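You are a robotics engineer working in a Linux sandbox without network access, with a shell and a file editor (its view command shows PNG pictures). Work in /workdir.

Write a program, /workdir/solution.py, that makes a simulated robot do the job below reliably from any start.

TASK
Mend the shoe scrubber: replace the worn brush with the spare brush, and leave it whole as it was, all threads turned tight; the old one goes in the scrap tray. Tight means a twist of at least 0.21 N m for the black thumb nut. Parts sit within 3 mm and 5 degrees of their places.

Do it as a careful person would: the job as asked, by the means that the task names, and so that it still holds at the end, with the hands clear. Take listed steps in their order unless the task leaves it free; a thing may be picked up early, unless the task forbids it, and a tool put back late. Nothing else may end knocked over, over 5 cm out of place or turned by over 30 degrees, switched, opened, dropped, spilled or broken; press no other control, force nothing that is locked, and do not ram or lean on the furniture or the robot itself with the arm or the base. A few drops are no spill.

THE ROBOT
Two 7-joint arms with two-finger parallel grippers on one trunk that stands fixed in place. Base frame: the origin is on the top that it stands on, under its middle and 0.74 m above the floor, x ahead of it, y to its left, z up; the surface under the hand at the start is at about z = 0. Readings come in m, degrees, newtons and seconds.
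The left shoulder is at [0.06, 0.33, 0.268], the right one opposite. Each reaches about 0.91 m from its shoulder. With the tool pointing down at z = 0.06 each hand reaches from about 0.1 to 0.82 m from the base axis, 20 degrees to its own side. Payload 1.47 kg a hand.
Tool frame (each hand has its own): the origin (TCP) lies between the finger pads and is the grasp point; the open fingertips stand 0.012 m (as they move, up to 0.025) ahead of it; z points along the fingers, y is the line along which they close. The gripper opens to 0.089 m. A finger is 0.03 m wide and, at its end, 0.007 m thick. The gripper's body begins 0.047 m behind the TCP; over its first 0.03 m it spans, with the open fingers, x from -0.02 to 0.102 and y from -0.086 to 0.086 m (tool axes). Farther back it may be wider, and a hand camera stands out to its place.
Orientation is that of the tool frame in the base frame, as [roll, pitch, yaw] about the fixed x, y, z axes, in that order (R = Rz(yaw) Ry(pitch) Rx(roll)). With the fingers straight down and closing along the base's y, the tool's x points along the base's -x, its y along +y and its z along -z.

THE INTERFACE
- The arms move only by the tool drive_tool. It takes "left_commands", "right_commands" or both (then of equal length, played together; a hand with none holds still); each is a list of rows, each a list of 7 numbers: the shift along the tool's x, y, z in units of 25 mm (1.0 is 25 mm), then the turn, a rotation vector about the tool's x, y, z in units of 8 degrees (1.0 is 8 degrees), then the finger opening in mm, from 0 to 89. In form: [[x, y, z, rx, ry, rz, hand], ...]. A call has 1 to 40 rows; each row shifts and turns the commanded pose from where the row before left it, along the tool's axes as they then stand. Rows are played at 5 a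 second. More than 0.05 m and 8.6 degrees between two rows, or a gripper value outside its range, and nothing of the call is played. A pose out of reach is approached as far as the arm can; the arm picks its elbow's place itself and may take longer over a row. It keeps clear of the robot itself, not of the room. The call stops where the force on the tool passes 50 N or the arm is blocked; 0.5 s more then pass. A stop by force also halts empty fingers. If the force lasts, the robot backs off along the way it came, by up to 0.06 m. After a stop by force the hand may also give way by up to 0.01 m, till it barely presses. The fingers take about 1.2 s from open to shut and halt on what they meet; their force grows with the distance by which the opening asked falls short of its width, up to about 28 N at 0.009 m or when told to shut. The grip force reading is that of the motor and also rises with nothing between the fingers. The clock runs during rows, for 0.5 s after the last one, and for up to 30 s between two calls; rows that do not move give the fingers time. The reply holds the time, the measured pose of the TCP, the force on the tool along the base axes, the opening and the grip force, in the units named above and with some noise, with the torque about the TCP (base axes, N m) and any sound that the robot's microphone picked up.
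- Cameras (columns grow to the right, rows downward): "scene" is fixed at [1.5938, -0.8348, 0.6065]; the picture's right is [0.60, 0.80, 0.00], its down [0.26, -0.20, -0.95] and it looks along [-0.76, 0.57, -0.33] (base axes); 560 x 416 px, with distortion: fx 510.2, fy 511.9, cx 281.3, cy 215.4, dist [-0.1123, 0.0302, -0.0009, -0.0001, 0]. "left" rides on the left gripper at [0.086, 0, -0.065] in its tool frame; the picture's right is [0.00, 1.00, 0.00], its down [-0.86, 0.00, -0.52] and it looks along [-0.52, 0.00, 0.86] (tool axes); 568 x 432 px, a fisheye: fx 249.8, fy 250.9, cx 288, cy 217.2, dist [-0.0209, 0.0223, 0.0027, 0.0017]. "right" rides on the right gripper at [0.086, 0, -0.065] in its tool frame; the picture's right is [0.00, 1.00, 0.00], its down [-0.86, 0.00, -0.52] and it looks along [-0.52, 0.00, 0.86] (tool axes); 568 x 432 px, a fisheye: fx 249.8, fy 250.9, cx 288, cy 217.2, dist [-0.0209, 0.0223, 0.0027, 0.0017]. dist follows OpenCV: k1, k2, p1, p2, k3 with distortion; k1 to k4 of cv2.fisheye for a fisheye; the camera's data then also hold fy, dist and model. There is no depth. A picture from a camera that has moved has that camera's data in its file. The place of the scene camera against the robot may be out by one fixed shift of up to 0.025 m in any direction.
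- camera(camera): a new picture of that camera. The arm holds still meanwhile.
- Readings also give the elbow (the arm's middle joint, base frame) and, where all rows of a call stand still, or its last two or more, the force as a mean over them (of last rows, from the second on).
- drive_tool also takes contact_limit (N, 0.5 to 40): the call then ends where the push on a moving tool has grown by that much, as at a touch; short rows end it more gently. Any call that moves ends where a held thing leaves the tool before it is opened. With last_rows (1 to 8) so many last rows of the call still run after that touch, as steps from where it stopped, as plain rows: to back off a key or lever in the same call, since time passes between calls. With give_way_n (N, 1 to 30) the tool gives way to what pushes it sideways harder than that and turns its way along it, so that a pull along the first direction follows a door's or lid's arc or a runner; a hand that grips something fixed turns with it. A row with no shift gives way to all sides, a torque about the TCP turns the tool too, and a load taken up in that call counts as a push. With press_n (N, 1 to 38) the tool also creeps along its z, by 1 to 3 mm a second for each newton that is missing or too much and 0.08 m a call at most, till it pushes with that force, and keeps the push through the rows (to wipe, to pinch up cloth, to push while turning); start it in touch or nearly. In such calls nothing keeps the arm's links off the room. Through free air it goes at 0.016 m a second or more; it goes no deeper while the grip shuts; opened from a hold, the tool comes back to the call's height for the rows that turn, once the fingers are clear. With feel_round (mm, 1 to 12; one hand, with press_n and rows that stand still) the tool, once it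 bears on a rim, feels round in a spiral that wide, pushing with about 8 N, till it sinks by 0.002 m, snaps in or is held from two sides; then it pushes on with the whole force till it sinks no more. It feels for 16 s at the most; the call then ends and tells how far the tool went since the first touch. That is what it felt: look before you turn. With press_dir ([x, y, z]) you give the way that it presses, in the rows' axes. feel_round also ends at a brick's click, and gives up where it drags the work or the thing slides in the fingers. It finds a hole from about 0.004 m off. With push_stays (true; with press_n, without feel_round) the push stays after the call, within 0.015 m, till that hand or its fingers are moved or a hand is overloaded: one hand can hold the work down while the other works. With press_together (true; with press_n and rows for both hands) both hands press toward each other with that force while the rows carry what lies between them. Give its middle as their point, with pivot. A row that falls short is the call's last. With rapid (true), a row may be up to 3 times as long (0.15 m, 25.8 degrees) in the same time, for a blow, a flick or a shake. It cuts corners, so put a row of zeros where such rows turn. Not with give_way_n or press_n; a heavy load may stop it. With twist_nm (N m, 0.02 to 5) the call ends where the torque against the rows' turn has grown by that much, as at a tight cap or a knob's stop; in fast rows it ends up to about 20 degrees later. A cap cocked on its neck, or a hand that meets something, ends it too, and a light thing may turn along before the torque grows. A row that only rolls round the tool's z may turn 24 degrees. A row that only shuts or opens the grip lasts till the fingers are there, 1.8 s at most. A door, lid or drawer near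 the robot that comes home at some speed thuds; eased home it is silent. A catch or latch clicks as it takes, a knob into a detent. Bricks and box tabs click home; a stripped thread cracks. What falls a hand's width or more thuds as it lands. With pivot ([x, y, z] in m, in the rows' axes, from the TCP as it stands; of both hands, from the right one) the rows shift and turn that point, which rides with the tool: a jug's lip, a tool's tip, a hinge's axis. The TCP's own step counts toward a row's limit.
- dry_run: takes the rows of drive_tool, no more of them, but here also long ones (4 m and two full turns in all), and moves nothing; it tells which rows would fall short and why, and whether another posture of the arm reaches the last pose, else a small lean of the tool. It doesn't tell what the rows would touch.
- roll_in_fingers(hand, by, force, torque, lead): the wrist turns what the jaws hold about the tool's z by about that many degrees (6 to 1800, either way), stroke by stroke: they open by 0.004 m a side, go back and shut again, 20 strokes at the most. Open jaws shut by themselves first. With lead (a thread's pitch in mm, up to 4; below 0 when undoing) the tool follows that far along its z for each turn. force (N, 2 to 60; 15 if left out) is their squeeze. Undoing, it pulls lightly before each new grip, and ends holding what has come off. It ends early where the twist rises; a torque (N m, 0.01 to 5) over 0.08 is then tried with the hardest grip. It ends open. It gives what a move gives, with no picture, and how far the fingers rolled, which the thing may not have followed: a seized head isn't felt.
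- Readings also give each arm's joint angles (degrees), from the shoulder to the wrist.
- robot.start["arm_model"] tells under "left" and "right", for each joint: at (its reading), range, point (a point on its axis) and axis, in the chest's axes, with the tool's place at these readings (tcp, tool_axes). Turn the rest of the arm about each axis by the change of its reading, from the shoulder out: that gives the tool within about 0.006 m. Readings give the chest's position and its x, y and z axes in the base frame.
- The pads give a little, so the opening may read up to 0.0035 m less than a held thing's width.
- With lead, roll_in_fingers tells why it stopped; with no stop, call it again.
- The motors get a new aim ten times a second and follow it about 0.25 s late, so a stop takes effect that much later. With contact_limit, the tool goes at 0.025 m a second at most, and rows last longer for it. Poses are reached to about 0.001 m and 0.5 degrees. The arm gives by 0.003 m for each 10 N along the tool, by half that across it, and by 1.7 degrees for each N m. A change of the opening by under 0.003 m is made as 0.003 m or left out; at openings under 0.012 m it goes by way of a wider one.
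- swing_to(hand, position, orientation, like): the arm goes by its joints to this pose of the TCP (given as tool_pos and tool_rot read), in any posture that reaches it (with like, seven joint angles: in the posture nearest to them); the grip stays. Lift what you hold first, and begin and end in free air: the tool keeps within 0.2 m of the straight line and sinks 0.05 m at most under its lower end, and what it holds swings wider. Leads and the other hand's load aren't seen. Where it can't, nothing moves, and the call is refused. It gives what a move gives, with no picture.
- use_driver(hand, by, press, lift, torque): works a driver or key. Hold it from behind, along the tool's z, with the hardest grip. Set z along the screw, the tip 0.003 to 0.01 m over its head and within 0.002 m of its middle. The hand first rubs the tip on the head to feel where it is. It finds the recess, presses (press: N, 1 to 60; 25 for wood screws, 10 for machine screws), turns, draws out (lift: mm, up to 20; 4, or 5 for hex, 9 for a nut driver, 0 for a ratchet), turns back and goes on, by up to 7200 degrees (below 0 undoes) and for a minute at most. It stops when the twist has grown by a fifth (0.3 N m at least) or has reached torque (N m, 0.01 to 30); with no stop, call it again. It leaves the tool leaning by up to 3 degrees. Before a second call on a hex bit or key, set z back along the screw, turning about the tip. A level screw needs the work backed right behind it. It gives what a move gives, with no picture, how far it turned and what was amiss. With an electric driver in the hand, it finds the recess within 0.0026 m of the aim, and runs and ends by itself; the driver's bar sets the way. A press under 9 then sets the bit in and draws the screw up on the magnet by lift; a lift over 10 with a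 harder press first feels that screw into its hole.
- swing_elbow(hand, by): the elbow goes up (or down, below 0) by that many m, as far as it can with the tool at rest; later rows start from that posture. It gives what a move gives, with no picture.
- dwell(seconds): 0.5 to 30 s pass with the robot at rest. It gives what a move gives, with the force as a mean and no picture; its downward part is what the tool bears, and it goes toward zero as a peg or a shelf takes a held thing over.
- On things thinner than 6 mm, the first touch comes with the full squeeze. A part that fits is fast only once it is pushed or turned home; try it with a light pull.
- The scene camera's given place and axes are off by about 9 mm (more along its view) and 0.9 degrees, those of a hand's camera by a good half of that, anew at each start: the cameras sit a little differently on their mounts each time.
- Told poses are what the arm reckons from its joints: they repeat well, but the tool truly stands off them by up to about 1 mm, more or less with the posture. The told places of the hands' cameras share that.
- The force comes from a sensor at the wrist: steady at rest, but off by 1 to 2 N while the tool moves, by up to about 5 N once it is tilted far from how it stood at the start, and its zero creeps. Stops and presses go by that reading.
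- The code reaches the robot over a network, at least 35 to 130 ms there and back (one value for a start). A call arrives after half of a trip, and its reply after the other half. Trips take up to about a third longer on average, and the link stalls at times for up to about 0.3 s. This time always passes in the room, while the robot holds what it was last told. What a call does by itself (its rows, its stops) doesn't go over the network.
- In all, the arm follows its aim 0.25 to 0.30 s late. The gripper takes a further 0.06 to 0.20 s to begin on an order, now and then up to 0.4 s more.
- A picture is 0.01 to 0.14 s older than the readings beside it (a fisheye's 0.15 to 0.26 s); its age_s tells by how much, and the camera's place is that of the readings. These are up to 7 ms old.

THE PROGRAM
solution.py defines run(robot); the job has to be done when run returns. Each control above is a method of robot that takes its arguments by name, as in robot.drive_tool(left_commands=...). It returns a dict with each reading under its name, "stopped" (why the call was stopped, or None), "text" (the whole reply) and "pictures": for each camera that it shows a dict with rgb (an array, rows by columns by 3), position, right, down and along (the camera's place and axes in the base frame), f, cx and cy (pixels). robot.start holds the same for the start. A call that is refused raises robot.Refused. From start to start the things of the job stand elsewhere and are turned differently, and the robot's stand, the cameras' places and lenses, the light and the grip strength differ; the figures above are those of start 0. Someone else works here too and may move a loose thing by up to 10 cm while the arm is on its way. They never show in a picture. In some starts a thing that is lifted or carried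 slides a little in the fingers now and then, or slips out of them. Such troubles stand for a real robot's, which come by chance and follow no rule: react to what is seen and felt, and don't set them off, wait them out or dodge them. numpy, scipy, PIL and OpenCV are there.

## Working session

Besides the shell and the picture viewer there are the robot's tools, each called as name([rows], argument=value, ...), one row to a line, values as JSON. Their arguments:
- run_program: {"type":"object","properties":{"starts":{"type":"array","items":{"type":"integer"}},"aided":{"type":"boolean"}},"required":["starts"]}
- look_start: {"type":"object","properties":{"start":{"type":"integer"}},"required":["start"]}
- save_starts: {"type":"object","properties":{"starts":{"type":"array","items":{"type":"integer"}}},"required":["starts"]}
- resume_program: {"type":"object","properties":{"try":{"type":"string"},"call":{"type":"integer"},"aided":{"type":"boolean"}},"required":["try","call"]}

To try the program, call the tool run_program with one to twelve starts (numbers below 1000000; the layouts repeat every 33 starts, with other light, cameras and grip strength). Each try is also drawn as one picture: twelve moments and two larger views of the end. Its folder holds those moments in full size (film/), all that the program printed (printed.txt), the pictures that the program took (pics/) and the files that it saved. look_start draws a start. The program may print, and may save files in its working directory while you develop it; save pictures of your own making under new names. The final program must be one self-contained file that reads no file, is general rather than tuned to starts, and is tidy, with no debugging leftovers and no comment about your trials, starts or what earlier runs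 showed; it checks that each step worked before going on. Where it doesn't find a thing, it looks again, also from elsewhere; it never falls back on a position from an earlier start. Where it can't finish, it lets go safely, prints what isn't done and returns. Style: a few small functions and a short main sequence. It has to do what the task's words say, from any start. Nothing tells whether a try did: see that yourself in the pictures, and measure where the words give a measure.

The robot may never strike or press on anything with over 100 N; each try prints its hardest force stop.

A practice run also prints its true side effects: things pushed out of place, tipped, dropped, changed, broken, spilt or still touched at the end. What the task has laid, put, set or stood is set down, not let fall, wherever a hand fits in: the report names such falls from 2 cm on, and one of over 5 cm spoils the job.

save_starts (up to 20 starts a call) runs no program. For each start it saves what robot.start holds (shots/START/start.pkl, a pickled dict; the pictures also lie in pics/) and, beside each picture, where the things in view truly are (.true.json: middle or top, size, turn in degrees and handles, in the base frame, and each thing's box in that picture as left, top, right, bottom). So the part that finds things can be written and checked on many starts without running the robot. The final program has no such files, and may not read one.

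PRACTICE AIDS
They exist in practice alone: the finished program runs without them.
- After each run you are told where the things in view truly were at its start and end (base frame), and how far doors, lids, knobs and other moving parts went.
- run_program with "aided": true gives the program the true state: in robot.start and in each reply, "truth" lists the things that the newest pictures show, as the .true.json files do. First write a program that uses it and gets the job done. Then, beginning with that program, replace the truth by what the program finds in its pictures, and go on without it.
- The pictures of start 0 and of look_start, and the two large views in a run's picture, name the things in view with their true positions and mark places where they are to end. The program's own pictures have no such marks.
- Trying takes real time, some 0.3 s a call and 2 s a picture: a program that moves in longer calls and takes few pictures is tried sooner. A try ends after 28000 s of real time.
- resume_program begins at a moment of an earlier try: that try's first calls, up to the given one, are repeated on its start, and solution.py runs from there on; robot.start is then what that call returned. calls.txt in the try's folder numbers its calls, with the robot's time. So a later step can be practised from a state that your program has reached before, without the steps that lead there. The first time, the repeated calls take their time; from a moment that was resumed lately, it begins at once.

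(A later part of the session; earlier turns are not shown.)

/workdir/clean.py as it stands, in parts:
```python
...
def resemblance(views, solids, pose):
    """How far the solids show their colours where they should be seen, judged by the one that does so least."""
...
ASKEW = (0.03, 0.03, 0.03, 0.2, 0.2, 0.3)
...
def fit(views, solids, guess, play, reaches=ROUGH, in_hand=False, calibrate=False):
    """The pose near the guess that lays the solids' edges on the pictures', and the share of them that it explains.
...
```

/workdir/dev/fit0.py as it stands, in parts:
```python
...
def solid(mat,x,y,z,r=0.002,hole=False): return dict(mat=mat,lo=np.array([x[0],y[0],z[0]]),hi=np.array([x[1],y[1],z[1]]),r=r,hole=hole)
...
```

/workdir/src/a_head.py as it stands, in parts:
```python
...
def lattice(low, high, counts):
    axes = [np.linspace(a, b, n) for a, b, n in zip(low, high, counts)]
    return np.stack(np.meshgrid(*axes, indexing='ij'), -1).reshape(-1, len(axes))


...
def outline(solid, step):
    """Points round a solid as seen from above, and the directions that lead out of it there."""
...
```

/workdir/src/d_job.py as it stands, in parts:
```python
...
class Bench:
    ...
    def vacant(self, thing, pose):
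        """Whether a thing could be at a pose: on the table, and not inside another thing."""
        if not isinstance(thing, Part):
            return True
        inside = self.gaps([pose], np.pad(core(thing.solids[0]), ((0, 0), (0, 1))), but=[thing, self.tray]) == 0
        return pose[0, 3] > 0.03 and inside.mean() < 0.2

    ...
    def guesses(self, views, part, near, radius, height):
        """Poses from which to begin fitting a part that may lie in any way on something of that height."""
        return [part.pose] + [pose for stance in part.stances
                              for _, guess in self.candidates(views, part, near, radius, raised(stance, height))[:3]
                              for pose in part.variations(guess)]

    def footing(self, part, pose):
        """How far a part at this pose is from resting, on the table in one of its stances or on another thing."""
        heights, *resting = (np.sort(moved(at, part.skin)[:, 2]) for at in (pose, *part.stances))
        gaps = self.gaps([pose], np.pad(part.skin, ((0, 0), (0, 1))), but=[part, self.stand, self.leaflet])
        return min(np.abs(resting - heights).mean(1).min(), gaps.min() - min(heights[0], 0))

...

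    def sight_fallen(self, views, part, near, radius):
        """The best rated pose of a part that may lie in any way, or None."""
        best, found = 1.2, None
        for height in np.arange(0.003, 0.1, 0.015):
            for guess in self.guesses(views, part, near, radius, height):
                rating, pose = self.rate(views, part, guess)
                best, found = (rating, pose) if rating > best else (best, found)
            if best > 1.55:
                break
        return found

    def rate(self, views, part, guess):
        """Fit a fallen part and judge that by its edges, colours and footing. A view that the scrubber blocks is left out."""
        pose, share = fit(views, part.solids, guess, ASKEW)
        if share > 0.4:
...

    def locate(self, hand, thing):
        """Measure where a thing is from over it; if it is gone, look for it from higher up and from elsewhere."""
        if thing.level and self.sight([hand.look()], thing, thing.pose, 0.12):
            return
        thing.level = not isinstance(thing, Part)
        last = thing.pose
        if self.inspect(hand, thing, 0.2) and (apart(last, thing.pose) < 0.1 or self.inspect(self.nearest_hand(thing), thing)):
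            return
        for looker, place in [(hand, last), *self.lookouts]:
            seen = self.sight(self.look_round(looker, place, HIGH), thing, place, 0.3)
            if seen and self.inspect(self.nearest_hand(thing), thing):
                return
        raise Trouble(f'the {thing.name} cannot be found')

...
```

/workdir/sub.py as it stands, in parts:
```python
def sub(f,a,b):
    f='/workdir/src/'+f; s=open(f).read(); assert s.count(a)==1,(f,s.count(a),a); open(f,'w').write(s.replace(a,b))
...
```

```bash
cd /workdir; diff dev/src_v23/a_head.py src/a_head.py; diff dev/src_v23/b_vision.py src/b_vision.py; diff dev/src_v23/c_hand.py src/c_hand.py; diff dev/src_v23/d_job.py src/d_job.py; cat dev/sg6.py; cat src/mk.sh; cat dev/sg6.log | cut -c1-220
```

```text
126,128c126,128
<     """Points well inside a solid."""
<     inset = np.minimum((solid.high - solid.low) / 4, 0.01) + solid.corner * np.array([0.1, 0.1, 0])
<     return lattice(solid.low + inset, solid.high - inset, (7, 3, 3))
---
>     """Points a little way inside a solid, all round it."""
>     edge, normals = outline(solid, 0.018)
>     return np.array([[*point, z] for point in edge - 0.003 * normals for z in np.linspace(solid.low[2], solid.high[2], 5)[1:-1]])
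294,295c294,296
<     return [Grasp(frame(along, y, z, roll=-roll) @ downward(0, 0, 0.023, turn), width, True, tipped)
<             for along in offsets for turn in (0, 180)]
---
>     holds = [downward(along, 0, 0.005 * (lean != 0), turn, lean) @ frame(z=-0.023)
>              for along, turn, lean in product(offsets, (0, 180), (0, -30, 30))]
>     return [Grasp(frame(0, y, z, roll=-roll) @ hold, width, True, tipped) for hold in holds]
122c122
<         shares += [shown / seen] if seen > 20 else []
---
>         shares += [shown / seen] if seen > 15 else []
63c63
<         gaps = self.gaps([pose, at_height(pose, max(HOVER, pose[2, 3]))], balls, but)
---
>         gaps = self.gaps([pose, raised(pose, 0.03), at_height(pose, max(HOVER, pose[2, 3]))], balls, but)
66c66
<         return strain + (max(0.03 - gaps.min(), 0) / 0.012) ** 2 + 4000 * (0.001 - np.r_[gaps, heights]).clip(0).sum()
---
>         return strain + (max(0.03 - gaps.min(), 0) / 0.012) ** 2 + 4000 * np.r_[0.003 - gaps, 0.001 - heights].clip(0).sum()
177c177
<         """The pose of a part that may lie in any way, judged by its edges, its colours and its footing; or None."""
---
>         """The best rated pose of a part that may lie in any way, or None."""
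181,184c181,182
<                 pose, share = fit(views, part.solids, guess, ASKEW)
<                 if share > 0.58 and self.vacant(part, pose):
<                     rating = share + resemblance(views, part.solids, pose) - 30 * self.footing(part, pose)
<                     best, found = (rating, pose) if rating > best else (best, found)
---
>                 rating, pose = self.rate(views, part, guess)
>                 best, found = (rating, pose) if rating > best else (best, found)
187a186,198
> 
>     def rate(self, views, part, guess):
>         """Fit a fallen part and judge that by its edges, colours and footing. A view that the scrubber blocks is left out."""
>         pose, share = fit(views, part.solids, guess, ASKEW)
>         if share > 0.4:
>             inside = moved(inv(self.scrubber.pose) @ pose, core(part.solids[0]))
>             blocked = [hidden(inside, (inv(self.scrubber.pose) @ view.camera)[:3, 3], self.scrubber.solids).mean() for view in views]
>             if max(blocked) > 0.25:
>                 views = [views[k] for k in np.argsort(blocked)[:-1]]
>                 pose, share = fit(views, part.solids, pose, ASKEW, FINE)
>         if share < 0.58 or not self.vacant(part, pose):
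>             return 0, pose
>         return share + resemblance(views, part.solids, pose) - 30 * self.footing(part, pose), pose
from hyp import *
def work2(c):
    d,k,g=c; b,t,views=setup(d,g); tr=truth_of(g); t0=time.time(); t.pose=frame(*g['place'][:2,3])
    ok=b.sight(views,t,g['place'],g['radius']); inside=bool(tr and norm(np.array(tr[0][:2])-g['place'][:2,3])<g['radius'])
    e=(norm(np.array(tr[0])-moved(t.pose,np.array(CEN[t.name])))*1000,tilt(t.pose)-(tr[2] or 0)) if tr else (999,0)
    bad=(ok and (e[0]>7 or abs(e[1])>12)) or (not ok and inside)
    return bad and '%s %d %s r%.1f %s %s err %.0f %.0f'%(d.split('/')[-1],k,g['name'],g['radius'],tr,ok and sh(t.pose),*e),time.time()-t0
if __name__=='__main__':
    L=pick(sys.argv[1]); T=[]
    with mp.Pool(2) as P:
        for r,t in P.imap(work2,L):
            T.append(t)
            if r: print(r,flush=True)
    print('done',len(T),np.round(np.percentile(T,[50,90,100])))
#!/bin/bash
cd /workdir/src
cat a_head.py b_vision.py c_hand.py d_job.py > ../clean.py
if [ "$1" = clean ]; then cp ../clean.py ../solution.py; else cat ../clean.py z_debug.py $1 > ../solution.py; fi
python3 -m py_compile ../solution.py && wc -l ../clean.py
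016_start2 11 side brush r0.3 ([0.668, 0.349, 0.032], -81.0, 97) (365 200 29|46 -3 132) err 304 -51
016_start2 13 side brush r0.3 ([0.668, 0.349, 0.032], -81.0, 97) False err 303 -97
016_start3 10 worn brush r0.3 ([0.102, -0.09, 0.016], -109.0, 0) False err 189 0
017_start10 29 side brush r0.3 ([0.281, 0.369, 0.031], -57.0, 171) False err 166 -171
017_start10 30 side brush r0.3 ([0.281, 0.369, 0.031], -57.0, 171) False err 84 -171
017_start10 31 side brush r0.3 ([0.281, 0.369, 0.031], -57.0, 171) (220 -24 108|158 0 -4) err 394 -13
021_start11 21 thumb nut r0.2 ([0.411, -0.078, 0.015], 90.0, 90) False err 133 -90
021_start11 36 side brush r0.3 ([0.288, -0.107, 0.031], 92.0, 171) False err 114 -171
021_start11 39 side brush r0.3 ([0.288, -0.107, 0.031], 92.0, 171) (384 371 17|58 -1 -76) err 473 -113
021_start11 53 side brush r0.3 ([0.288, -0.107, 0.031], 92.0, 171) False err 150 -171
021_start11 56 side brush r0.2 ([0.288, -0.107, 0.031], 92.0, 171) False err 162 -171
021_start12 28 side brush r0.2 ([0.225, 0.082, 0.089], -84.0, 80) (350 380 32|71 12 93) err 345 -9
021_start12 30 side brush r0.2 ([0.225, 0.082, 0.089], -84.0, 80) False err 71 -80
021_start13 21 thumb nut r0.2 ([0.478, -0.009, 0.015], -150.0, 90) (474 -2 12|78 -3 32) err 2 -12
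023_start13 8 spare brush r0.3 ([0.367, 0.217, 0.018], -20.0, 96) (295 -14 30|32 -0 62) err 245 -64
023_start13 47 side brush r0.3 ([0.402, -0.041, 0.032], -69.0, 64) (413 -69 49|85 -2 -160) err 3 21
023_start14 23 side brush r0.2 ([0.449, -0.04, 0.031], -8.0, 95) (483 -48 24|-108 0 81) err 3 13
023_start14 24 side brush r0.3 ([0.449, -0.04, 0.031], -8.0, 95) (487 -43 2|2 0 -98) err 18 -93
023_start14 25 side brush r0.1 ([0.449, -0.04, 0.031], -8.0, 95) False err 44 -95
023_start14 27 side brush r0.3 ([0.449, -0.04, 0.031], -8.0, 95) (191 96 50|-6 -2 18) err 286 -89
023_start14 30 side brush r0.1 ([0.449, -0.04, 0.031], -8.0, 95) False err 43 -95
023_start15 15 thumb nut r0.2 ([0.239, 0.279, 0.011], -73.0, 0) (240 276 -0|18 -4 -143) err 2 18
023_start15 23 thumb nut r0.2 ([0.59, 0.464, 0.013], 155.0, 47) (589 462 -0|2 -3 -0) err 4 -44
023_start16 17 thumb nut r0.2 ([0.349, 0.202, 0.015], -23.0, 92) (347 195 13|78 -5 160) err 3 -14
024_start17 12 worn brush r0.2 ([0.261, 0.476, 0.018], 3.0, 96) False err 6 -96
024_start17 31 side brush r0.2 ([0.528, -0.254, 0.031], 19.0, 171) False err 157 -171
024_start17 32 side brush r0.1 ([0.528, -0.254, 0.031], 19.0, 171) False err 19 -171
024_start18 22 spare brush r0.2 ([0.407, 0.348, 0.03], -17.0, 17) (179 113 29|41 3 91) err 320 24
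024_start19 4 thumb nut r0.2 ([0.25, -0.024, 0.036], 157.0, 180) (246 -21 20|23 -3 55) err 6 -157
024_start19 5 thumb nut r0.3 ([0.25, -0.024, 0.036], 157.0, 180) False err 26 -180
024_start19 8 thumb nut r0.3 ([0.25, -0.024, 0.036], 157.0, 180) (241 -19 25|48 2 50) err 5 -132
024_start19 10 thumb nut r0.3 ([0.25, -0.024, 0.036], 157.0, 180) (263 -31 15|-3 -5 0) err 17 -174
024_start20 5 thumb nut r0.3 ([0.584, 0.379, 0.015], -43.0, 90) False err 225 -90
done 252 [ 4. 28. 38.]
```

```bash
cd /workdir/dev; cat hyp.py | cut -c1-260; ls; cat ../src/z_debug.py | cut -c1-220
```

```text
"""dump rated hypotheses for a set of fallen sightings"""
from sg import *
from collections import Counter
import multiprocessing as mp
cv2.setNumThreads(1)
def truth_of(g):
    tr=[x for x in g['truth'] if not (abs(x[0][2]-.093)<.003 and not x[2]) and not (abs(x[0][2]-.052)<.002 and not x[2])]
    tw=[(g["state"]["poses"][i]) for i in (6,7,8,9) if i!=g["index"] and i not in g["state"]["parts"] and g["state"]["poses"][i] is not None and (i<8)==(g["index"]<8) and g["index"]>5]
    tr=[x for x in tr if all(norm(np.array(x[0][:2])-p[:2,3])>0.025 for p in tw)]
    return min(tr,key=lambda x:norm(np.array(x[0][:2])-g['place'][:2,3])) if tr else None
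def pick(pattern):
    C=Counter(); out=[]
    for d,k,g in cases(pattern):
        t=truth_of(g); inside=t and norm(np.array(t[0][:2])-g['place'][:2,3])<g['radius']
        if t and t[0][2]>0.12: continue
        key=(d,g['name'],(t[2],round(t[0][2],2)) if inside else None,g['radius']>0.25)
        C[key]+=1
        if C[key]<=(2 if not inside or 'spare' not in g['name'] else 1): out.append((d,k,g))
    return out
def parts(views,solids,pose):
    out={}
    for solid in (s for s in solids if s.colour in views[0].colours):
        shown,seen,points=0,0,core(solid)
        for view in views:
            covered=hidden(points,(inv(pose)@view.camera)[:3,3],[s for s in solids if s is not solid])
            pixels=view.pixels(points,pose)[None]; w=sample(view.past_load,pixels)[0]*~covered
            shown+=sample(view.colours[solid.colour],pixels)[0]@w; seen+=w.sum()
        out[solid.colour]=(float(shown),float(seen))
    return out
def work(c):
    d,k,g=c; b,t,views=setup(d,g); tr=truth_of(g); H=[]; t0=time.time()
    near=frame(*g['place'][:2,3])
    for h in np.arange(0.003,0.1,0.015):
        for si,st in enumerate(t.stances):
            for rank,(score,guess) in enumerate(b.candidates(views,t,near,g['radius'],raised(st,h))[:5 if h<0.02 else 3]):
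                for p in t.variations(guess):
                    q,s=fit(views,t.solids,p,ASKEW)
                    if s<0.3: continue
                    hs=np.sort(moved(q,t.skin)[:,2])
                    gap=b.gaps([q],np.pad(t.skin,((0,0),(0,1))),but=[t,b.stand,b.leaflet]).min()
                    e=(norm(np.array(tr[0])-moved(q,np.array(CEN[t.name])))*1000,tilt(q)-(tr[2] or 0)) if tr else (999,0)
                    H.append(dict(h=h,si=si,rank=rank,score=score,pose=q,share=s,res=parts(views,t.solids,q),low=hs[0],gap=gap,vac=b.vacant(t,q),e=e,
                                  st=min(np.abs(hs-np.sort(moved(x,t.skin)[:,2])).mean() for x in t.stances)))
    inside=bool(tr and norm(np.array(tr[0][:2])-g['place'][:2,3])<g['radius'])
    return dict(d=d,k=k,name=g['name'],radius=g['radius'],place=g['place'],truth=tr,inside=inside,H=H,t=time.time()-t0)
if __name__=='__main__':
    L=pick(sys.argv[1]); print(len(L),flush=True); out=[]
    with mp.Pool(2) as P:
        for r in P.imap(work,L):
            out.append(r); pickle.dump(out,open(sys.argv[2],'wb'))
    print('done')
D.pkl
TR.pkl
ana.py
ana2.py
cal_003.pkl
cal_007.pkl
dims.py
fit0.py
held.py
hyp.py
hyp1.log
hyp1.pkl
lib0.py
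lib1.py
mc.py
off.py
p1.py
p2.py
p3.py
p4.py
p5.py
p6.py
p7.py
p8.py
sg.py
sg2.py
sg3.py
sg4.py
sg5.py
sg6.log
sg6.py
src_v15
src_v17
src_v23
t1.py
t2.py
t3.py
t4.py
t5.py
t6.py
t7.py
t8.py
t9.py
util.py
vis0.py
why.py


# ======== debug wrapper
import sys, pickle, time, traceback
_run=run; _L=None; _shots=[]; _B=[None]; _truth=[[]]; _hook=[None]
def _show(T): return '(%.1f %.1f %.1f|%.1f %.1f %.1f)'%(*(T[:3,3]*1000),*Rotation.from_matrix(T[:3,:3]).as_euler('xyz',degrees=True))
def _log(*a): print(*a,file=_L); _L.flush()
def _tr(name):
    key={'thumb nut':'black thumb nut','side brush':'green side brush','scrubber':'shoe scrubber base','xx':'scrap'}.get(name,name)
    return [(t.get('centre'),t.get('yaw'),t.get('tilt')) for t in _truth[0] if t['name']==key]
class _R:
    def __init__(s,r): s.r=r; s.start=r.start; s.Refused=r.Refused; s.n=0; s.t=0
    def camera(s,camera):
        o=s.r.camera(camera=camera); s.n+=1
        if o.get('truth'): _truth[0]=o['truth']
        h=[h for h in _B[0].hands if h.name==camera][0]
        _shots.append(dict(tag=sys._getframe(2).f_code.co_name,cam=camera,pic=o['pictures'][camera],state={k:v for k,v in {**h.readings,**o}.items() if k!='pictures'},mount=h.mount.copy(),load=h.load and h.load.name,held
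        _log('  #%d t%.0f look %d %s'%(s.n,s.t,len(_shots)-1,_shots[-1]['tag'])); return o
    def swing_to(s,**k):
        try: o=s.r.swing_to(**k)
        except s.Refused as e: _log('REFUSED',e,k); raise
        s.n+=1; s.t=o['clock']; h=k['hand']
        _log('  #%d t%.0f %s swing'%(s.n,s.t,h[0]),np.round(np.array(o[h+'_tool_pos'])*1000,1).tolist(),o[h+'_tool_rot'],'q',[round(x) for x in o[h+'_joint angles']],o['stopped']); return o
    def drive_tool(s,**k):
        h='left' if 'left_commands' in k else 'right'
        o=_hook[0](s,h,k) if _hook[0] else None
        if o is None: o=s.r.drive_tool(**k); s.n+=1
        s.t=o['clock']
        f=sys._getframe(2); names=[]
        while f and len(names)<3:
            if f.f_code.co_name not in('follow','move','w','travel'): names.append(f.f_code.co_name)
            f=f.f_back
        note=' | '.join(l for l in o['text'].split('\n') if l and not l.startswith(('left_','right_','chest','clock','stops so far')) and 'joints allow' not in l and not l.startswith('head pan'))
        _log('  #%d t%.0f %s %s n%d'%(s.n,s.t,h[0],'<'.join(names),len(k[h+'_commands'])),np.round(np.array(o[h+'_tool_pos'])*1000,1).tolist(),o[h+'_tool_rot'],'F',o[h+'_wrist_force'],'Tz',o[h+'_torque'][2],'w',o[h+'_gri
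        return o
def _wrap(owner,name,after=None):
    fn=owner[name] if isinstance(owner,dict) else getattr(owner,name)
    def w(*a,**k):
        if after is None: _log('>>',name,[getattr(x,'name','') for x in a[1:3]])
        try: r=fn(*a,**k)
        except Trouble as e:
            if not getattr(e,'seen',0): _log('!!',name,repr(e)); e.seen=1
            raise
        if after: after(r,*a,**k)
        return r
    if isinstance(owner,dict): owner[name]=w
    else: setattr(owner,name,w)
_sights=[]
def _all(b): return [b.stand,b.leaflet,b.scrubber,b.tray,b.worn,b.spare,*b.nuts,*b.side_brushes]
def _state(b): return dict(poses=[t.pose for t in _all(b)],parts=[_all(b).index(p) for p in b.scrubber.parts],loads=[h.load and _all(b).index(h.load) for h in b.hands])
def run(robot):
    global _L
    _L=open('log.txt','w'); G=globals()
    for n in ('take','park','set_down','scrap','put_on','take_off','unscrew','screw_on','slide_home','withdraw'): _wrap(G,n)
    _wrap(G,'approach',lambda r,b,p:_log('   grasp',p.name,r[0].name,_show(r[1].pose),'regular' if not r[1].makeshift else 'tipped '+_show(r[1].tipped)))
    _wrap(Bench,'__init__',lambda r,b,*a:_B.__setitem__(0,b))
    _wrap(Bench,'survey',lambda r,b:_log('survey',[(t.name,_show(t.pose)) for t in b.things()]))
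    _wrap(Bench,'calibrate',lambda r,b,h:_log('mount',h.name,_show(h.mount)))
    _wrap(G,'fit',lambda r,v,s,g,p,*a,**k:p is ASKEW or _log('   fit',sys._getframe(2).f_code.co_name,len(v),_show(g),'->',_show(r[0]),'share %.2f'%r[1]))
    _wrap(G,'check_load',lambda r,h,v:_log('   held',_show(h.held),_tr(h.load.name)))
    _wrap(Bench,'sight',lambda r,b,v,t,pl,rad:(_log('   sight',t.name,r,_show(t.pose),_tr(t.name)),_sights.append(dict(last=len(_shots),n=len(v),name=t.name,place=pl,radius=rad,ok=r,level=t.level,pose=t.pose,truth=_tr(t.
    try: _run(_R(robot))
    except Exception: _log(traceback.format_exc()); print(traceback.format_exc()[-600:])
    finally:
        pickle.dump(_shots,open('shots.pkl','wb')); pickle.dump(_sights,open('sights.pkl','wb')); pickle.dump(getattr(_B[0],'bare',None),open('bare.pkl','wb'))
```

```bash
cd /workdir; cp -r src dev/src_v25ring; cd src; PYTHONPATH=.. python3 - <<'E'
from sub import *
sub('a_head.py','''    """Points a little way inside a solid, all round it."""
    edge, normals = outline(solid, 0.018)
    return np.array([[*point, z] for point in edge - 0.003 * normals for z in np.linspace(solid.low[2], solid.high[2], 5)[1:-1]])
''','''    """Points well inside a solid."""
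    inset = np.minimum((solid.high - solid.low) / 4, 0.01) + solid.corner * np.array([0.1, 0.1, 0])
    return lattice(solid.low + inset, solid.high - inset, (7, 3, 3))
''')
sub('b_vision.py','seen > 15','seen > 20')
E
./mk.sh clean; cd ../dev; cat sg.py | cut -c1-250; OMP_NUM_THREADS=1 nohup python3 sg6.py "*" > sg6_A.log 2>&1 &
```

```text
1299 ../clean.py
"""offline replay of any-stance sightings"""
import sys,pickle,time,glob; sys.path.insert(0,'/workdir')
from mont import mont
exec(''.join(open(f'/workdir/src/{f}.py').read() for f in('a_head','b_vision','c_hand','d_job')))
def sh(T): return '(%.0f %.0f %.0f|%.0f %.0f %.0f)'%(*(T[:3,3]*1000),*Rotation.from_matrix(T[:3,:3]).as_euler('xyz',degrees=True))
def _all(b): return [b.stand,b.leaflet,b.scrubber,b.tray,b.worn,b.spare,*b.nuts,*b.side_brushes]
CEN={'thumb nut':(0,0,.0105),'side brush':(0,-.019,.031),'worn brush':(0,0,.016),'spare brush':(0,0,.016)}
_c={}
class Rb: pass
def cases(pattern,level=False):
    for d in sorted(glob.glob(f'/workdir/runs/{pattern}')):
        try: G=pickle.load(open(d+'/sights.pkl','rb'))
        except Exception: continue
        for k,g in enumerate(G):
            if g['level']==level and 'index' in g: yield d,k,g
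def setup(d,g):
    if d not in _c: _c.clear(); _c[d]=pickle.load(open(d+'/shots.pkl','rb'))
    S=_c[d]; r=Rb(); first={n:next(s for s in S if s['cam']==n) for n in('left','right')}
    r.start={**first['left']['state'],'pictures':{n:first[n]['pic'] for n in first}}
    b=Bench(r); A=_all(b)
    for t,p in zip(A,g['state']['poses']): t.pose=p
    b.scrubber.parts=[A[i] for i in g['state']['parts']]
    views=[]
    for s in S[g['last']-g['n']:g['last']]:
        h=[h for h in b.hands if h.name==s['cam']][0]; h.readings=s['state']; h.mount=s['mount']
        views.append(View(h,s['pic']))
    t=A[g['index']]; t.level=g['level']
    return b,t,views
def err(t,g):
    c=moved(t.pose,np.array(CEN[t.name],float))
    if not g['truth']: return (np.nan,np.nan)
    tr=min(g['truth'],key=lambda x:norm(np.array(x[0])-c))
    return norm(np.array(tr[0])-c)*1000,tilt(t.pose)-(tr[2] or 0)
def draw(v,solids,pose,k=1,reach=2):
    im=cv2.resize(v.picture['rgb'],None,fx=k,fy=k,interpolation=cv2.INTER_CUBIC)
    e=find_edges(v,solids,pose,reach,False)
    for p in v.pixels(e.points,pose): cv2.circle(im,tuple(np.round((p+.5)*k-.5).astype(int)),1,(255,0,0),-1)
    for p in e.pixels[e.found]: cv2.circle(im,tuple(np.round((p+.5)*k-.5).astype(int)),1,(0,255,255),-1)
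    return im
if __name__=='__main__':
    for d,k,g in cases(sys.argv[1]):
        if len(sys.argv)>2 and sys.argv[2] not in g['name']: continue
        b,t,views=setup(d,g); t0=time.time()
        ok=b.sight(views,t,g['place'],g['radius']); e=err(t,g)
        near=min((norm(np.array(x[0][:2])-g['place'][:2,3]) for x in g['truth']),default=9)
        bad=(ok and (e[0]>6 or abs(e[1])>8)) or (not ok and near<g['radius'])
        print(d.split('/')[-1],k,g['name'],'r%.1f'%g['radius'],'d%.2f'%near,ok,sh(t.pose) if ok else '','err %.0f mm %.0f deg'%e if ok else '','%.0fs'%(time.time()-t0),'BAD' if bad else '',flush=True)
```

```bash
cd /workdir/dev; for i in $(seq 50); do grep -q done sg6_A.log && break; sleep 10; done; cat sg6_A.log | cut -c1-150
```

```text
016_start2 11 side brush r0.3 ([0.668, 0.349, 0.032], -81.0, 97) (348 236 69|-78 -18 130) err 366 -19
016_start2 13 side brush r0.3 ([0.668, 0.349, 0.032], -81.0, 97) False err 303 -97
016_start3 10 worn brush r0.3 ([0.102, -0.09, 0.016], -109.0, 0) (101 -88 1|20 -0 70) err 4 20
017_start10 29 side brush r0.3 ([0.281, 0.369, 0.031], -57.0, 171) False err 166 -171
017_start10 30 side brush r0.3 ([0.281, 0.369, 0.031], -57.0, 171) False err 84 -171
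017_start9 30 thumb nut r0.3 ([0.263, 0.142, 0.04], -38.0, 91) False err 240 -91
021_start11 21 thumb nut r0.2 ([0.411, -0.078, 0.015], 90.0, 90) False err 133 -90
021_start11 56 side brush r0.2 ([0.288, -0.107, 0.031], 92.0, 171) False err 162 -171
021_start12 28 side brush r0.2 ([0.225, 0.082, 0.089], -84.0, 80) False err 76 -80
021_start12 30 side brush r0.2 ([0.225, 0.082, 0.089], -84.0, 80) False err 71 -80
021_start13 21 thumb nut r0.2 ([0.478, -0.009, 0.015], -150.0, 90) (474 -2 12|78 -3 32) err 2 -12
023_start13 8 spare brush r0.3 ([0.367, 0.217, 0.018], -20.0, 96) (300 -18 37|36 0 63) err 248 -60
023_start13 47 side brush r0.3 ([0.402, -0.041, 0.032], -69.0, 64) (413 -69 49|85 -2 -160) err 3 21
023_start14 24 side brush r0.3 ([0.449, -0.04, 0.031], -8.0, 95) (487 -43 2|2 0 -98) err 18 -93
023_start14 25 side brush r0.1 ([0.449, -0.04, 0.031], -8.0, 95) False err 44 -95
023_start14 30 side brush r0.1 ([0.449, -0.04, 0.031], -8.0, 95) False err 43 -95
023_start15 15 thumb nut r0.2 ([0.239, 0.279, 0.011], -73.0, 0) (240 276 -0|18 -4 -143) err 2 18
023_start15 23 thumb nut r0.2 ([0.59, 0.464, 0.013], 155.0, 47) (589 462 -0|2 -3 -0) err 4 -44
023_start16 17 thumb nut r0.2 ([0.349, 0.202, 0.015], -23.0, 92) (347 195 13|78 -5 160) err 3 -14
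```

```bash
cd /workdir/dev; for i in $(seq 50); do grep -q done sg6_A.log && break; sleep 10; done; tail -n +20 sg6_A.log | cut -c1-150
```

```text
024_start17 12 worn brush r0.2 ([0.261, 0.476, 0.018], 3.0, 96) False err 6 -96
024_start19 4 thumb nut r0.2 ([0.25, -0.024, 0.036], 157.0, 180) False err 26 -180
024_start19 8 thumb nut r0.3 ([0.25, -0.024, 0.036], 157.0, 180) False err 226 -180
024_start19 10 thumb nut r0.3 ([0.25, -0.024, 0.036], 157.0, 180) (263 -31 15|-3 -5 0) err 17 -174
024_start20 5 thumb nut r0.3 ([0.584, 0.379, 0.015], -43.0, 90) False err 225 -90
done 252 [ 5. 27. 36.]
```

```bash
cd /workdir/dev; sed 's/^from hyp import \*/from hyp import *\nimport sg\ndef rate(self,views,part,guess):\n    pose,share=fit(views,part.solids,guess,ASKEW)\n    if share<0.58 or not self.vacant(part,pose): return 0,pose\n    return share+resemblance(views,part.solids,pose)-30*self.footing(part,pose),pose\nBench.rate=rate/' sg6.py > sg7.py; OMP_NUM_THREADS=1 nohup python3 sg7.py "*" > sg6_B.log 2>&1 &
sleep 570; cat /workdir/dev/sg6_B.log | wc -l
```

```text
7
```

```bash
cd /workdir/dev; for i in $(seq 57); do grep -q done sg6_B.log && break; sleep 10; done; diff <(cut -c1-150 sg6_A.log) <(cut -c1-150 sg6_B.log)
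```

```text
12d11
< 023_start13 8 spare brush r0.3 ([0.367, 0.217, 0.018], -20.0, 96) (300 -18 37|36 0 63) err 248 -60
20,25d18
< 024_start17 12 worn brush r0.2 ([0.261, 0.476, 0.018], 3.0, 96) False err 6 -96
< 024_start19 4 thumb nut r0.2 ([0.25, -0.024, 0.036], 157.0, 180) False err 26 -180
< 024_start19 8 thumb nut r0.3 ([0.25, -0.024, 0.036], 157.0, 180) False err 226 -180
< 024_start19 10 thumb nut r0.3 ([0.25, -0.024, 0.036], 157.0, 180) (263 -31 15|-3 -5 0) err 17 -174
< 024_start20 5 thumb nut r0.3 ([0.584, 0.379, 0.015], -43.0, 90) False err 225 -90
< done 252 [ 5. 27. 36.]
```

```bash
cd /workdir/dev; for i in $(seq 57); do grep -q done sg6_B.log && break; sleep 10; done; diff <(cut -c1-150 sg6_A.log) <(cut -c1-150 sg6_B.log)
```

```text
12d11
< 023_start13 8 spare brush r0.3 ([0.367, 0.217, 0.018], -20.0, 96) (300 -18 37|36 0 63) err 248 -60
25c24
< done 252 [ 5. 27. 36.]
---
> done 252 [ 5. 28. 37.]
```

```bash
cd /workdir/src; PYTHONPATH=.. python3 - <<'E'
from sub import *
s=open('d_job.py').read()
a=s.index('    def sight_fallen'); b=s.index('    def locate')
s=s[:a]+'''    def sight_fallen(self, views, part, near, radius):
        """The pose of a part that may lie in any way, judged by its edges, its colours and its footing; or None."""
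        best, found = 1.2, None
        for height in np.arange(0.003, 0.1, 0.015):
            for guess in self.guesses(views, part, near, radius, height):
                pose, share = fit(views, part.solids, guess, ASKEW)
                if share > 0.58 and self.vacant(part, pose):
                    rating = share + resemblance(views, part.solids, pose) - 30 * self.footing(part, pose)
                    best, found = (rating, pose) if rating > best else (best, found)
            if best > 1.55:
                break
        return found

'''+s[b:]
open('d_job.py','w').write(s)
E
./mk.sh; awk 'length>125' ../clean.py | wc -l; awk '{ if (length>m) m=length } END {print m}' ../clean.py; cd ../dev; cat t6.py | cut -c1-220; OMP_NUM_THREADS=1 timeout 560 python3 t6.py "range(33)" | cut -c1-170
```

```text
1288 ../clean.py
8
131
import pickle,time,sys
exec(open('/workdir/clean.py').read())
TR=pickle.load(open('/workdir/dev/TR.pkl','rb'))
class RB: pass
def setup(st):
    r=RB(); r.start=pickle.load(open(f'/workdir/shots/{st}/start.pkl','rb')); b=Bench(r); T=TR[st]
    def P(n,z=0): c,y,_=T[n][0]; return frame(c[0],c[1],z,y)
    b.scrubber.pose=P('shoe scrubber base'); b.tray.pose=P('scrap'); b.leaflet.pose=P('shoe scrubber leaflet'); b.spare.pose=P('spare brush',0.008)
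    b.bare=(b.grid[...,0]>0.08)&(b.grid[...,1]>-0.38)&(b.grid[...,1]<(0.42 if st in(0,8) else 0.7))&(b.grid[...,0]<0.75)
    if 'brush rest' in T: b.bare&=distance(moved(inv(P('brush rest')),b.grid),[box(None,.1,.035,(-1,1))])>0
    for h in b.hands: h.calibrated=apart(frame(*h.vantage(b.scrubber.pose, HOVER)), b.scrubber.pose) < 0.11
    return b
def hold(b,h,p,g):
    tool=b.pose_of(p)@g.pose
    h.readings=dict(h.readings); h.readings[h.name+'_tool_pos']=tool[:3,3]; h.readings[h.name+'_tool_rot']=Rotation.from_matrix(tool[:3,:3]).as_euler('xyz',degrees=True); h.readings[h.name+'_gripper_width']=g.width
    return tool
def parkit(b,h,p):
    pl=b.parking_places(h)
    k=next((k for k,q in enumerate(pl[:80]) if b.best_grasp(p,frame(*q[:2,3],0,np.degrees(np.arctan2(q[1,0],q[0,0]))))[2]),None)
    if k is None: return 'NOPARK%d'%len(pl)
    p.pose=pl[k]; return '>%d(%.2f,%.2f)'%(k,*pl[k][:2,3])
if __name__=='__main__':
  for st in eval(sys.argv[1]):
    b=setup(st); t0=time.time(); out=[]
    for p in b.nuts+b.side_brushes+[b.worn,b.spare]:
        h,g,ok=b.best_grasp(p,b.pose_of(p))
        if h is None: out.append('NONE'); continue
        tool=hold(b,h,p,g); s='%s%.1f%s'%(h.name[0],b.effort(h,tool,g.width+.019,but=[b.holder(p)]),'' if g.makeshift==False else '!')
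        if p.threaded: s+=str(np.round(stroke_range(b,h)).astype(int)) if np.ptp(stroke_range(b,h))<280 else ''
        if p in b.scrubber.parts: b.scrubber.parts.remove(p)
        h.load,h.held,h.grasp=p,inv(g.pose),g
        s+=parkit(b,h,p) if p not in (b.worn,b.spare) or not ok else '>%.1f'%b.best_place(h,p,g)[0]
        h.load=None; out.append(s)
    print(st,'%.0fs'%(time.time()-t0),' '.join(out),flush=True)
0 3s r1.5>0(0.46,-0.03) r0.0>0(0.43,-0.29) r1.6>0(0.32,-0.10) r0.4>0(0.23,-0.13) r0.4>0(0.44,0.07) r2.5>0.4
1 3s l0.0>0(0.30,-0.07) l0.6>0(0.48,0.51) l0.2>0(0.27,0.47) l0.5>0(0.57,0.55) l0.5>1.1 l0.6>0.5
2 3s l0.4>0(0.20,0.02) l0.1>0(0.47,0.43) l0.4>0(0.24,0.55) l0.2>0(0.55,0.51) l0.7>0.8 l0.0>0.7
3 3s l0.0>0(0.29,-0.08) l0.9>0(0.41,0.32) l0.3>0(0.27,0.52) l0.9>0(0.50,0.50) l0.5>1.2 l0.1>0.5
4 2s r0.3>0(0.46,-0.15) l0.7>0(0.46,0.44) r0.5>0(0.58,-0.23) l0.8>0(0.32,0.59) r0.8>0.8 l0.8>0.3
5 3s r0.2>0(0.39,-0.15) l0.7>0(0.37,0.14) r0.2>0(0.46,0.01) l1.1>0(0.54,0.38) r0.5>0.5 l0.2>0.3
6 3s l0.2>0(0.26,-0.02) l1.4>0(0.40,0.34) l0.5>0(0.20,0.53) l1.3>0(0.60,0.58) l1.1>0.8 l0.1>1.1
7 3s l0.1>0(0.34,0.00) l0.8>0(0.43,0.48) l0.3>0(0.21,-0.05) l0.8>0(0.57,0.58) l0.7>0.9 l0.2>0.7
8 3s r1.0>0(0.42,0.01) r0.0>0(0.40,-0.29) r1.2>0(0.31,-0.15) r0.3>0(0.64,-0.32) r0.2>0(0.35,-0.03) r1.8>0.2
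9 3s r0.4>0(0.30,-0.21) l0.1>0(0.39,0.17) r0.8>0(0.62,-0.25) l0.1>0(0.52,0.44) r0.4>0.6 l0.7>0.4
10 3s r0.3>0(0.40,-0.04) l1.0>0(0.40,0.05) r0.9>0(0.23,-0.16) l1.0>0(0.52,0.35) r2.0>0.7 l0.6>0.6
11 2s r0.1>0(0.44,-0.23) l1.0>0(0.45,0.35) r0.2>0(0.60,-0.28) l1.1>0(0.49,0.49) r1.2>1.2 l1.1>0.3
12 2s r0.5>0(0.38,0.00) l1.4>0(0.37,0.18) l0.8>0(0.50,0.49) l1.4>0(0.23,0.50) l0.7>1.6 l0.4>0.7
13 3s r0.5>0(0.36,-0.11) l0.4>0(0.37,0.18) r0.9>0(0.41,0.02) l0.3>0(0.35,0.56) r0.6>0.8 l0.1>0.4
14 3s r0.3>0(0.32,-0.15) l0.9>0(0.36,0.14) r0.3>0(0.43,0.01) l1.2>0(0.34,0.52) r0.9>0.5 l0.1>0.3
15 3s l0.2>0(0.25,-0.09) l0.8>0(0.30,0.32) l0.3>0(0.56,0.45) l0.8>0(0.25,0.58) l0.6>1.7 l0.5>0.6
16 3s r0.7>0(0.39,-0.02) l0.9>0(0.36,0.28) l0.7>0(0.54,0.45) l0.8>0(0.20,0.57) l0.7>1.5 l1.0>0.7
17 3s r0.5>0(0.37,-0.11) l0.2>0(0.42,0.13) r0.8>0(0.42,-0.07) l0.2>0(0.51,0.37) r0.5>0.9 l0.4>0.5
18 3s r0.2>0(0.42,0.00) l0.8>0(0.43,0.19) l0.5>0(0.46,0.44) l0.8>0(0.28,0.54) l0.5>1.3 l0.2>0.5
19 3s r0.7>0(0.36,-0.04) l1.2>0(0.38,0.06) l1.0>0(0.31,-0.16) l1.2>0(0.34,0.51) r2.8>0.6 l0.6>0.8
20 3s r0.5>0(0.36,-0.06) l0.9>0(0.36,0.11) r0.7>0(0.46,-0.01) l1.0>0(0.55,0.35) r1.2>0.7 l0.3>0.4
21 3s l0.0>0(0.42,-0.05) l0.9>0(0.43,0.25) r0.1>0(0.19,-0.09) l1.0>0(0.31,0.56) r1.2>0.4 l0.1>0.3
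22 3s r0.5>0(0.36,-0.09) l0.8>0(0.38,0.07) r0.7>0(0.30,-0.25) l0.8>0(0.33,0.52) r1.0>0.6 l0.4>0.4
23 3s l0.4>0(0.40,0.03) l1.6>0(0.38,0.20) l0.6>0(0.29,-0.06) l1.5>0(0.25,0.55) l0.8>1.7 l0.3>0.8
24 3s l0.3>0(0.39,0.03) l1.3>0(0.40,0.21) l0.5>0(0.34,-0.07) l1.3>0(0.22,0.54) l0.9>2.3 l0.5>0.9
25 2s r0.5>0(0.39,-0.09) l0.5>0(0.41,0.11) r0.7>0(0.58,-0.28) l0.6>0(0.29,0.25) r0.4>0.8 l0.3>0.4
26 3s r0.3>0(0.39,-0.11) l0.9>0(0.39,0.13) r0.4>0(0.29,-0.21) l1.0>0(0.29,0.49) r1.1>0.3 l0.4>0.3
27 3s r0.2>0(0.32,-0.17) l0.7>0(0.39,0.12) r0.2>0(0.63,-0.28) l1.0>0(0.34,0.53) r0.5>0.5 l0.7>0.2
28 3s l0.1>0(0.43,0.08) l1.3>0(0.43,0.18) l0.4>0(0.32,0.51) l1.3>0(0.56,0.47) l0.8>0.9 l0.3>0.8
29 2s r0.8>0(0.34,-0.08) l1.5>0(0.36,0.13) l1.0>0(0.47,0.41) l1.4>0(0.33,0.57) l0.8>2.1 l2.2>0.8
30 3s r0.2>0(0.43,-0.14) l0.6>0(0.50,0.45) l0.4>0(0.35,0.55) l0.6>0(0.56,0.52) r1.4>1.0 l0.5>0.5
31 3s r0.5>0(0.37,-0.06) l1.3>0(0.38,0.18) l0.8>0(0.40,0.03) l1.3>0(0.31,0.57) r2.9>0.4 l0.6>0.7
32 2s l0.0>0(0.41,-0.02) l1.2>0(0.36,0.27) r0.2>0(0.21,-0.07) l1.5>0(0.27,0.54) l0.4>1.4 l0.3>0.4
```

run_program(starts=[198,206,199,202,217,229], aided=false)

```text
start 198: the program ran to its end; ended at 959 s after 480 calls; force stops 0; side effects: none; picture: runs/025_start198/film.png
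truly, at the start (base frame, m): shoe scrubber base middle [0.596, -0.169, 0.048], turned 37.0 degrees; spare brush middle [0.242, 0.096, 0.027], turned -143.0 degrees; yellow sole brush middle [0.64, -0.228, 0.023], turned 37.0 degrees; yellow sole brush middle [0.551, -0.109, 0.023], turned 37.0 degrees; green side brush middle [0.524, -0.222, 0.052], turned -143.0 degrees; green side brush middle [0.667, -0.116, 0.052], turned 37.0 degrees; black thumb nut middle [0.509, -0.233, 0.093], turned 37.0 degrees; black thumb nut middle [0.682, -0.104, 0.094], turned 37.0 degrees; worn brush middle [0.596, -0.169, 0.023], turned 37.0 degrees; scrap top [0.85, 0.08, 0.004], turned 0.0 degrees; brush rest middle [0.204, 0.05, 0.008], turned 7.0 degrees; shoe scrubber leaflet middle [0.607, 0.258, 0.133], turned 0.0 degrees
truly, at the end (base frame, m): shoe scrubber base middle [0.595, -0.169, 0.048], turned 37.0 degrees; spare brush middle [0.596, -0.168, 0.023], turned 37.0 degrees; yellow sole brush middle [0.64, -0.228, 0.023], turned 37.0 degrees; yellow sole brush middle [0.551, -0.11, 0.023], turned 37.0 degrees; green side brush middle [0.525, -0.222, 0.052], turned -143.0 degrees; green side brush middle [0.667, -0.116, 0.052], turned 37.0 degrees; black thumb nut middle [0.509, -0.233, 0.093], turned 107.0 degrees; black thumb nut middle [0.682, -0.104, 0.093], turned 101.0 degrees; worn brush middle [0.833, 0.067, 0.02], turned -180.0 degrees
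The scrubber is mended.

start 206: the program ran to its end; ended at 856 s after 405 calls; force stops 0; side effects: none; picture: runs/025_start206/film.png
truly, at the start (base frame, m): shoe scrubber base middle [0.539, -0.131, 0.048], turned 40.0 degrees; spare brush middle [0.248, 0.088, 0.025], turned 60.0 degrees; yellow sole brush middle [0.586, -0.188, 0.023], turned 40.0 degrees; yellow sole brush middle [0.491, -0.074, 0.023], turned 40.0 degrees; green side brush middle [0.471, -0.188, 0.052], turned -140.0 degrees; green side brush middle [0.607, -0.074, 0.052], turned 40.0 degrees; black thumb nut middle [0.456, -0.2, 0.093], turned 40.0 degrees; black thumb nut middle [0.621, -0.062, 0.094], turned 40.0 degrees; worn brush middle [0.539, -0.131, 0.023], turned 40.0 degrees; scrap top [0.878, 0.045, 0.004], turned 12.0 degrees; shoe scrubber leaflet middle [0.557, 0.258, 0.133], turned -1.0 degrees; brush rest middle [0.22, 0.055, 0.008], turned -17.0 degrees
truly, at the end (base frame, m): shoe scrubber base middle [0.537, -0.13, 0.048], turned 41.0 degrees; spare brush middle [0.537, -0.131, 0.023], turned -139.0 degrees; yellow sole brush middle [0.585, -0.186, 0.023], turned 41.0 degrees; yellow sole brush middle [0.489, -0.074, 0.023], turned 41.0 degrees; green side brush middle [0.47, -0.188, 0.052], turned -139.0 degrees; green side brush middle [0.605, -0.073, 0.052], turned 41.0 degrees; black thumb nut middle [0.402, -0.289, 0.011], turned 126.0 degrees; black thumb nut middle [0.675, 0.144, 0.013], turned 109.0 degrees; worn brush middle [0.86, 0.057, 0.02], turned -168.0 degrees; scrap top [0.879, 0.046, 0.004], turned 12.0 degrees
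Trying again: the thumb nut has been moved.
Stopped: a thumb nut does not get tight. Not done: putting back a thumb nut, putting back a thumb nut.

start 199: the program ran to its end; ended at 849 s after 421 calls; force stops 0; side effects: none; picture: runs/025_start199/film.png
truly, at the start (base frame, m): shoe scrubber base middle [0.313, 0.134, 0.048], turned -93.0 degrees; spare brush middle [0.363, 0.414, 0.028], turned 81.0 degrees; yellow sole brush middle [0.239, 0.138, 0.023], turned -93.0 degrees; yellow sole brush middle [0.387, 0.13, 0.023], turned -93.0 degrees; green side brush middle [0.318, 0.223, 0.052], turned 87.0 degrees; green side brush middle [0.308, 0.045, 0.052], turned -93.0 degrees; black thumb nut middle [0.319, 0.242, 0.093], turned -93.0 degrees; black thumb nut middle [0.307, 0.026, 0.093], turned -93.0 degrees; worn brush middle [0.313, 0.134, 0.023], turned -93.0 degrees; scrap top [0.398, -0.16, 0.004], turned -121.0 degrees; scrap tray middle [0.398, -0.16, 0.018], turned -121.0 degrees; shoe scrubber leaflet middle [0.59, 0.214, 0.133], turned -98.0 degrees; brush rest middle [0.381, 0.495, 0.008], turned -84.0 degrees
truly, at the end (base frame, m): shoe scrubber base middle [0.313, 0.134, 0.048], turned -93.0 degrees; spare brush middle [0.314, 0.135, 0.023], turned -93.0 degrees; yellow sole brush middle [0.239, 0.138, 0.023], turned -93.0 degrees; yellow sole brush middle [0.387, 0.13, 0.023], turned -93.0 degrees; green side brush middle [0.319, 0.223, 0.052], turned 87.0 degrees; green side brush middle [0.309, 0.045, 0.052], turned -93.0 degrees; black thumb nut middle [0.319, 0.242, 0.093], turned -21.0 degrees; black thumb nut middle [0.307, 0.026, 0.093], turned 9.0 degrees; worn brush middle [0.398, -0.159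, 0.02], turned -121.0 degrees; scrap top [0.398, -0.16, 0.004], turned -121.0 degrees
Trying again: the thumb nut has been moved.
Trying again: the thumb nut has been moved.
The scrubber is mended.

start 202: the program ran to its end; ended at 876 s after 434 calls; force stops 0; side effects: none; picture: runs/025_start202/film.png
truly, at the start (base frame, m): shoe scrubber base middle [0.223, 0.034, 0.048], turned -90.0 degrees; spare brush middle [0.374, 0.384, 0.028], turned 106.0 degrees; yellow sole brush middle [0.149, 0.034, 0.023], turned -90.0 degrees; yellow sole brush middle [0.297, 0.035, 0.023], turned -90.0 degrees; green side brush middle [0.223, 0.123, 0.052], turned 90.0 degrees; green side brush middle [0.223, -0.055, 0.052], turned -90.0 degrees; black thumb nut middle [0.222, 0.142, 0.093], turned -90.0 degrees; black thumb nut middle [0.223, -0.074, 0.094], turned -90.0 degrees; worn brush middle [0.223, 0.034, 0.023], turned -90.0 degrees; scrap top [0.367, -0.29, 0.004], turned -68.0 degrees; shoe scrubber leaflet middle [0.563, 0.134, 0.133], turned -94.0 degrees; scrap tray middle [0.367, -0.29, 0.018], turned -68.0 degrees; brush rest middle [0.353, 0.31, 0.008], turned -93.0 degrees
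truly, at the end (base frame, m): shoe scrubber base middle [0.223, 0.034, 0.048], turned -90.0 degrees; spare brush middle [0.223, 0.034, 0.023], turned 90.0 degrees; yellow sole brush middle [0.149, 0.034, 0.023], turned -90.0 degrees; yellow sole brush middle [0.297, 0.035, 0.023], turned -90.0 degrees; green side brush middle [0.222, 0.123, 0.052], turned 90.0 degrees; green side brush middle [0.223, -0.054, 0.052], turned -90.0 degrees; black thumb nut middle [0.222, 0.142, 0.093], turned -21.0 degrees; black thumb nut middle [0.223, -0.074, 0.093], turned -28.0 degrees; worn brush middle [0.366, -0.289, 0.02], turned 112.0 degrees; scrap top [0.367, -0.29, 0.004], turned -68.0 degrees
The scrubber is mended.

start 217: the program ran to its end; ended at 894 s after 443 calls; force stops 0; side effects: none; picture: runs/025_start217/film.png
truly, at the start (base frame, m): shoe scrubber base middle [0.197, 0.093, 0.048], turned -98.0 degrees; spare brush middle [0.411, 0.219, 0.027], turned 80.0 degrees; yellow sole brush middle [0.124, 0.104, 0.023], turned -98.0 degrees; yellow sole brush middle [0.27, 0.083, 0.023], turned -98.0 degrees; green side brush middle [0.21, 0.181, 0.052], turned 82.0 degrees; green side brush middle [0.184, 0.005, 0.052], turned -98.0 degrees; black thumb nut middle [0.212, 0.2, 0.093], turned -98.0 degrees; black thumb nut middle [0.181, -0.014, 0.094], turned -98.0 degrees; worn brush middle [0.197, 0.093, 0.023], turned -98.0 degrees; scrap top [0.428, -0.344, 0.004], turned -93.0 degrees; brush rest middle [0.394, 0.307, 0.008], turned -82.0 degrees; shoe scrubber leaflet middle [0.605, 0.042, 0.133], turned -91.0 degrees
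truly, at the end (base frame, m): shoe scrubber base middle [0.196, 0.093, 0.048], turned -98.0 degrees; spare brush middle [0.197, 0.093, 0.023], turned 82.0 degrees; yellow sole brush middle [0.123, 0.103, 0.023], turned -98.0 degrees; yellow sole brush middle [0.27, 0.082, 0.023], turned -98.0 degrees; green side brush middle [0.209, 0.18, 0.052], turned 82.0 degrees; green side brush middle [0.184, 0.004, 0.052], turned -98.0 degrees; black thumb nut middle [0.212, 0.2, 0.093], turned -43.0 degrees; black thumb nut middle [0.181, -0.014, 0.093], turned -24.0 degrees; worn brush middle [0.428, -0.341, 0.02], turned -94.0 degrees; scrap top [0.428, -0.344, 0.004], turned -93.0 degrees
Trying again: the side brush slipped out of the fingers.
Trying again: the side brush has been moved.
Trying again: the side brush has been moved.
The scrubber is mended.

start 229: the program ran to its end; ended at 974 s after 357 calls; force stops 0; side effects: none; picture: runs/025_start229/film.png
truly, at the start (base frame, m): shoe scrubber base middle [0.206, 0.1, 0.048], turned -90.0 degrees; spare brush middle [0.422, 0.35, 0.021], turned -82.0 degrees; yellow sole brush middle [0.132, 0.1, 0.023], turned -90.0 degrees; yellow sole brush middle [0.28, 0.1, 0.023], turned -90.0 degrees; green side brush middle [0.206, 0.189, 0.052], turned 90.0 degrees; green side brush middle [0.206, 0.011, 0.052], turned -90.0 degrees; black thumb nut middle [0.206, 0.208, 0.093], turned -90.0 degrees; black thumb nut middle [0.206, -0.008, 0.094], turned -90.0 degrees; worn brush middle [0.206, 0.1, 0.023], turned -90.0 degrees; scrap top [0.479, -0.327, 0.004], turned -68.0 degrees; brush rest middle [0.367, 0.362, 0.008], turned -87.0 degrees; shoe scrubber leaflet middle [0.621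, 0.04, 0.133], turned -88.0 degrees; scrap tray middle [0.479, -0.327, 0.018], turned -68.0 degrees
truly, at the end (base frame, m): shoe scrubber base middle [0.206, 0.1, 0.048], turned -90.0 degrees; spare brush middle [0.206, 0.101, 0.023], turned 90.0 degrees; yellow sole brush middle [0.132, 0.1, 0.023], turned -90.0 degrees; yellow sole brush middle [0.28, 0.101, 0.023], turned -90.0 degrees; green side brush middle [0.496, 0.228, 0.031], turned -26.0 degrees; green side brush middle [0.206, 0.01, 0.052], turned -90.0 degrees; black thumb nut middle [0.378, 0.18, 0.011], turned 7.0 degrees; black thumb nut middle [0.379, -0.049, 0.011], turned -40.0 degrees; worn brush middle [0.48, -0.329, 0.02], turned 112.0 degrees; scrap top [0.479, -0.327, 0.004], turned -68.0 degrees
Trying again: the side brush has been moved.
Trying again: the side brush has been moved.
Trying again: the side brush slipped out of the fingers.
Stopped: the side brush cannot be found. Not done: putting back a side brush, putting back a thumb nut, putting back a thumb nut.
```

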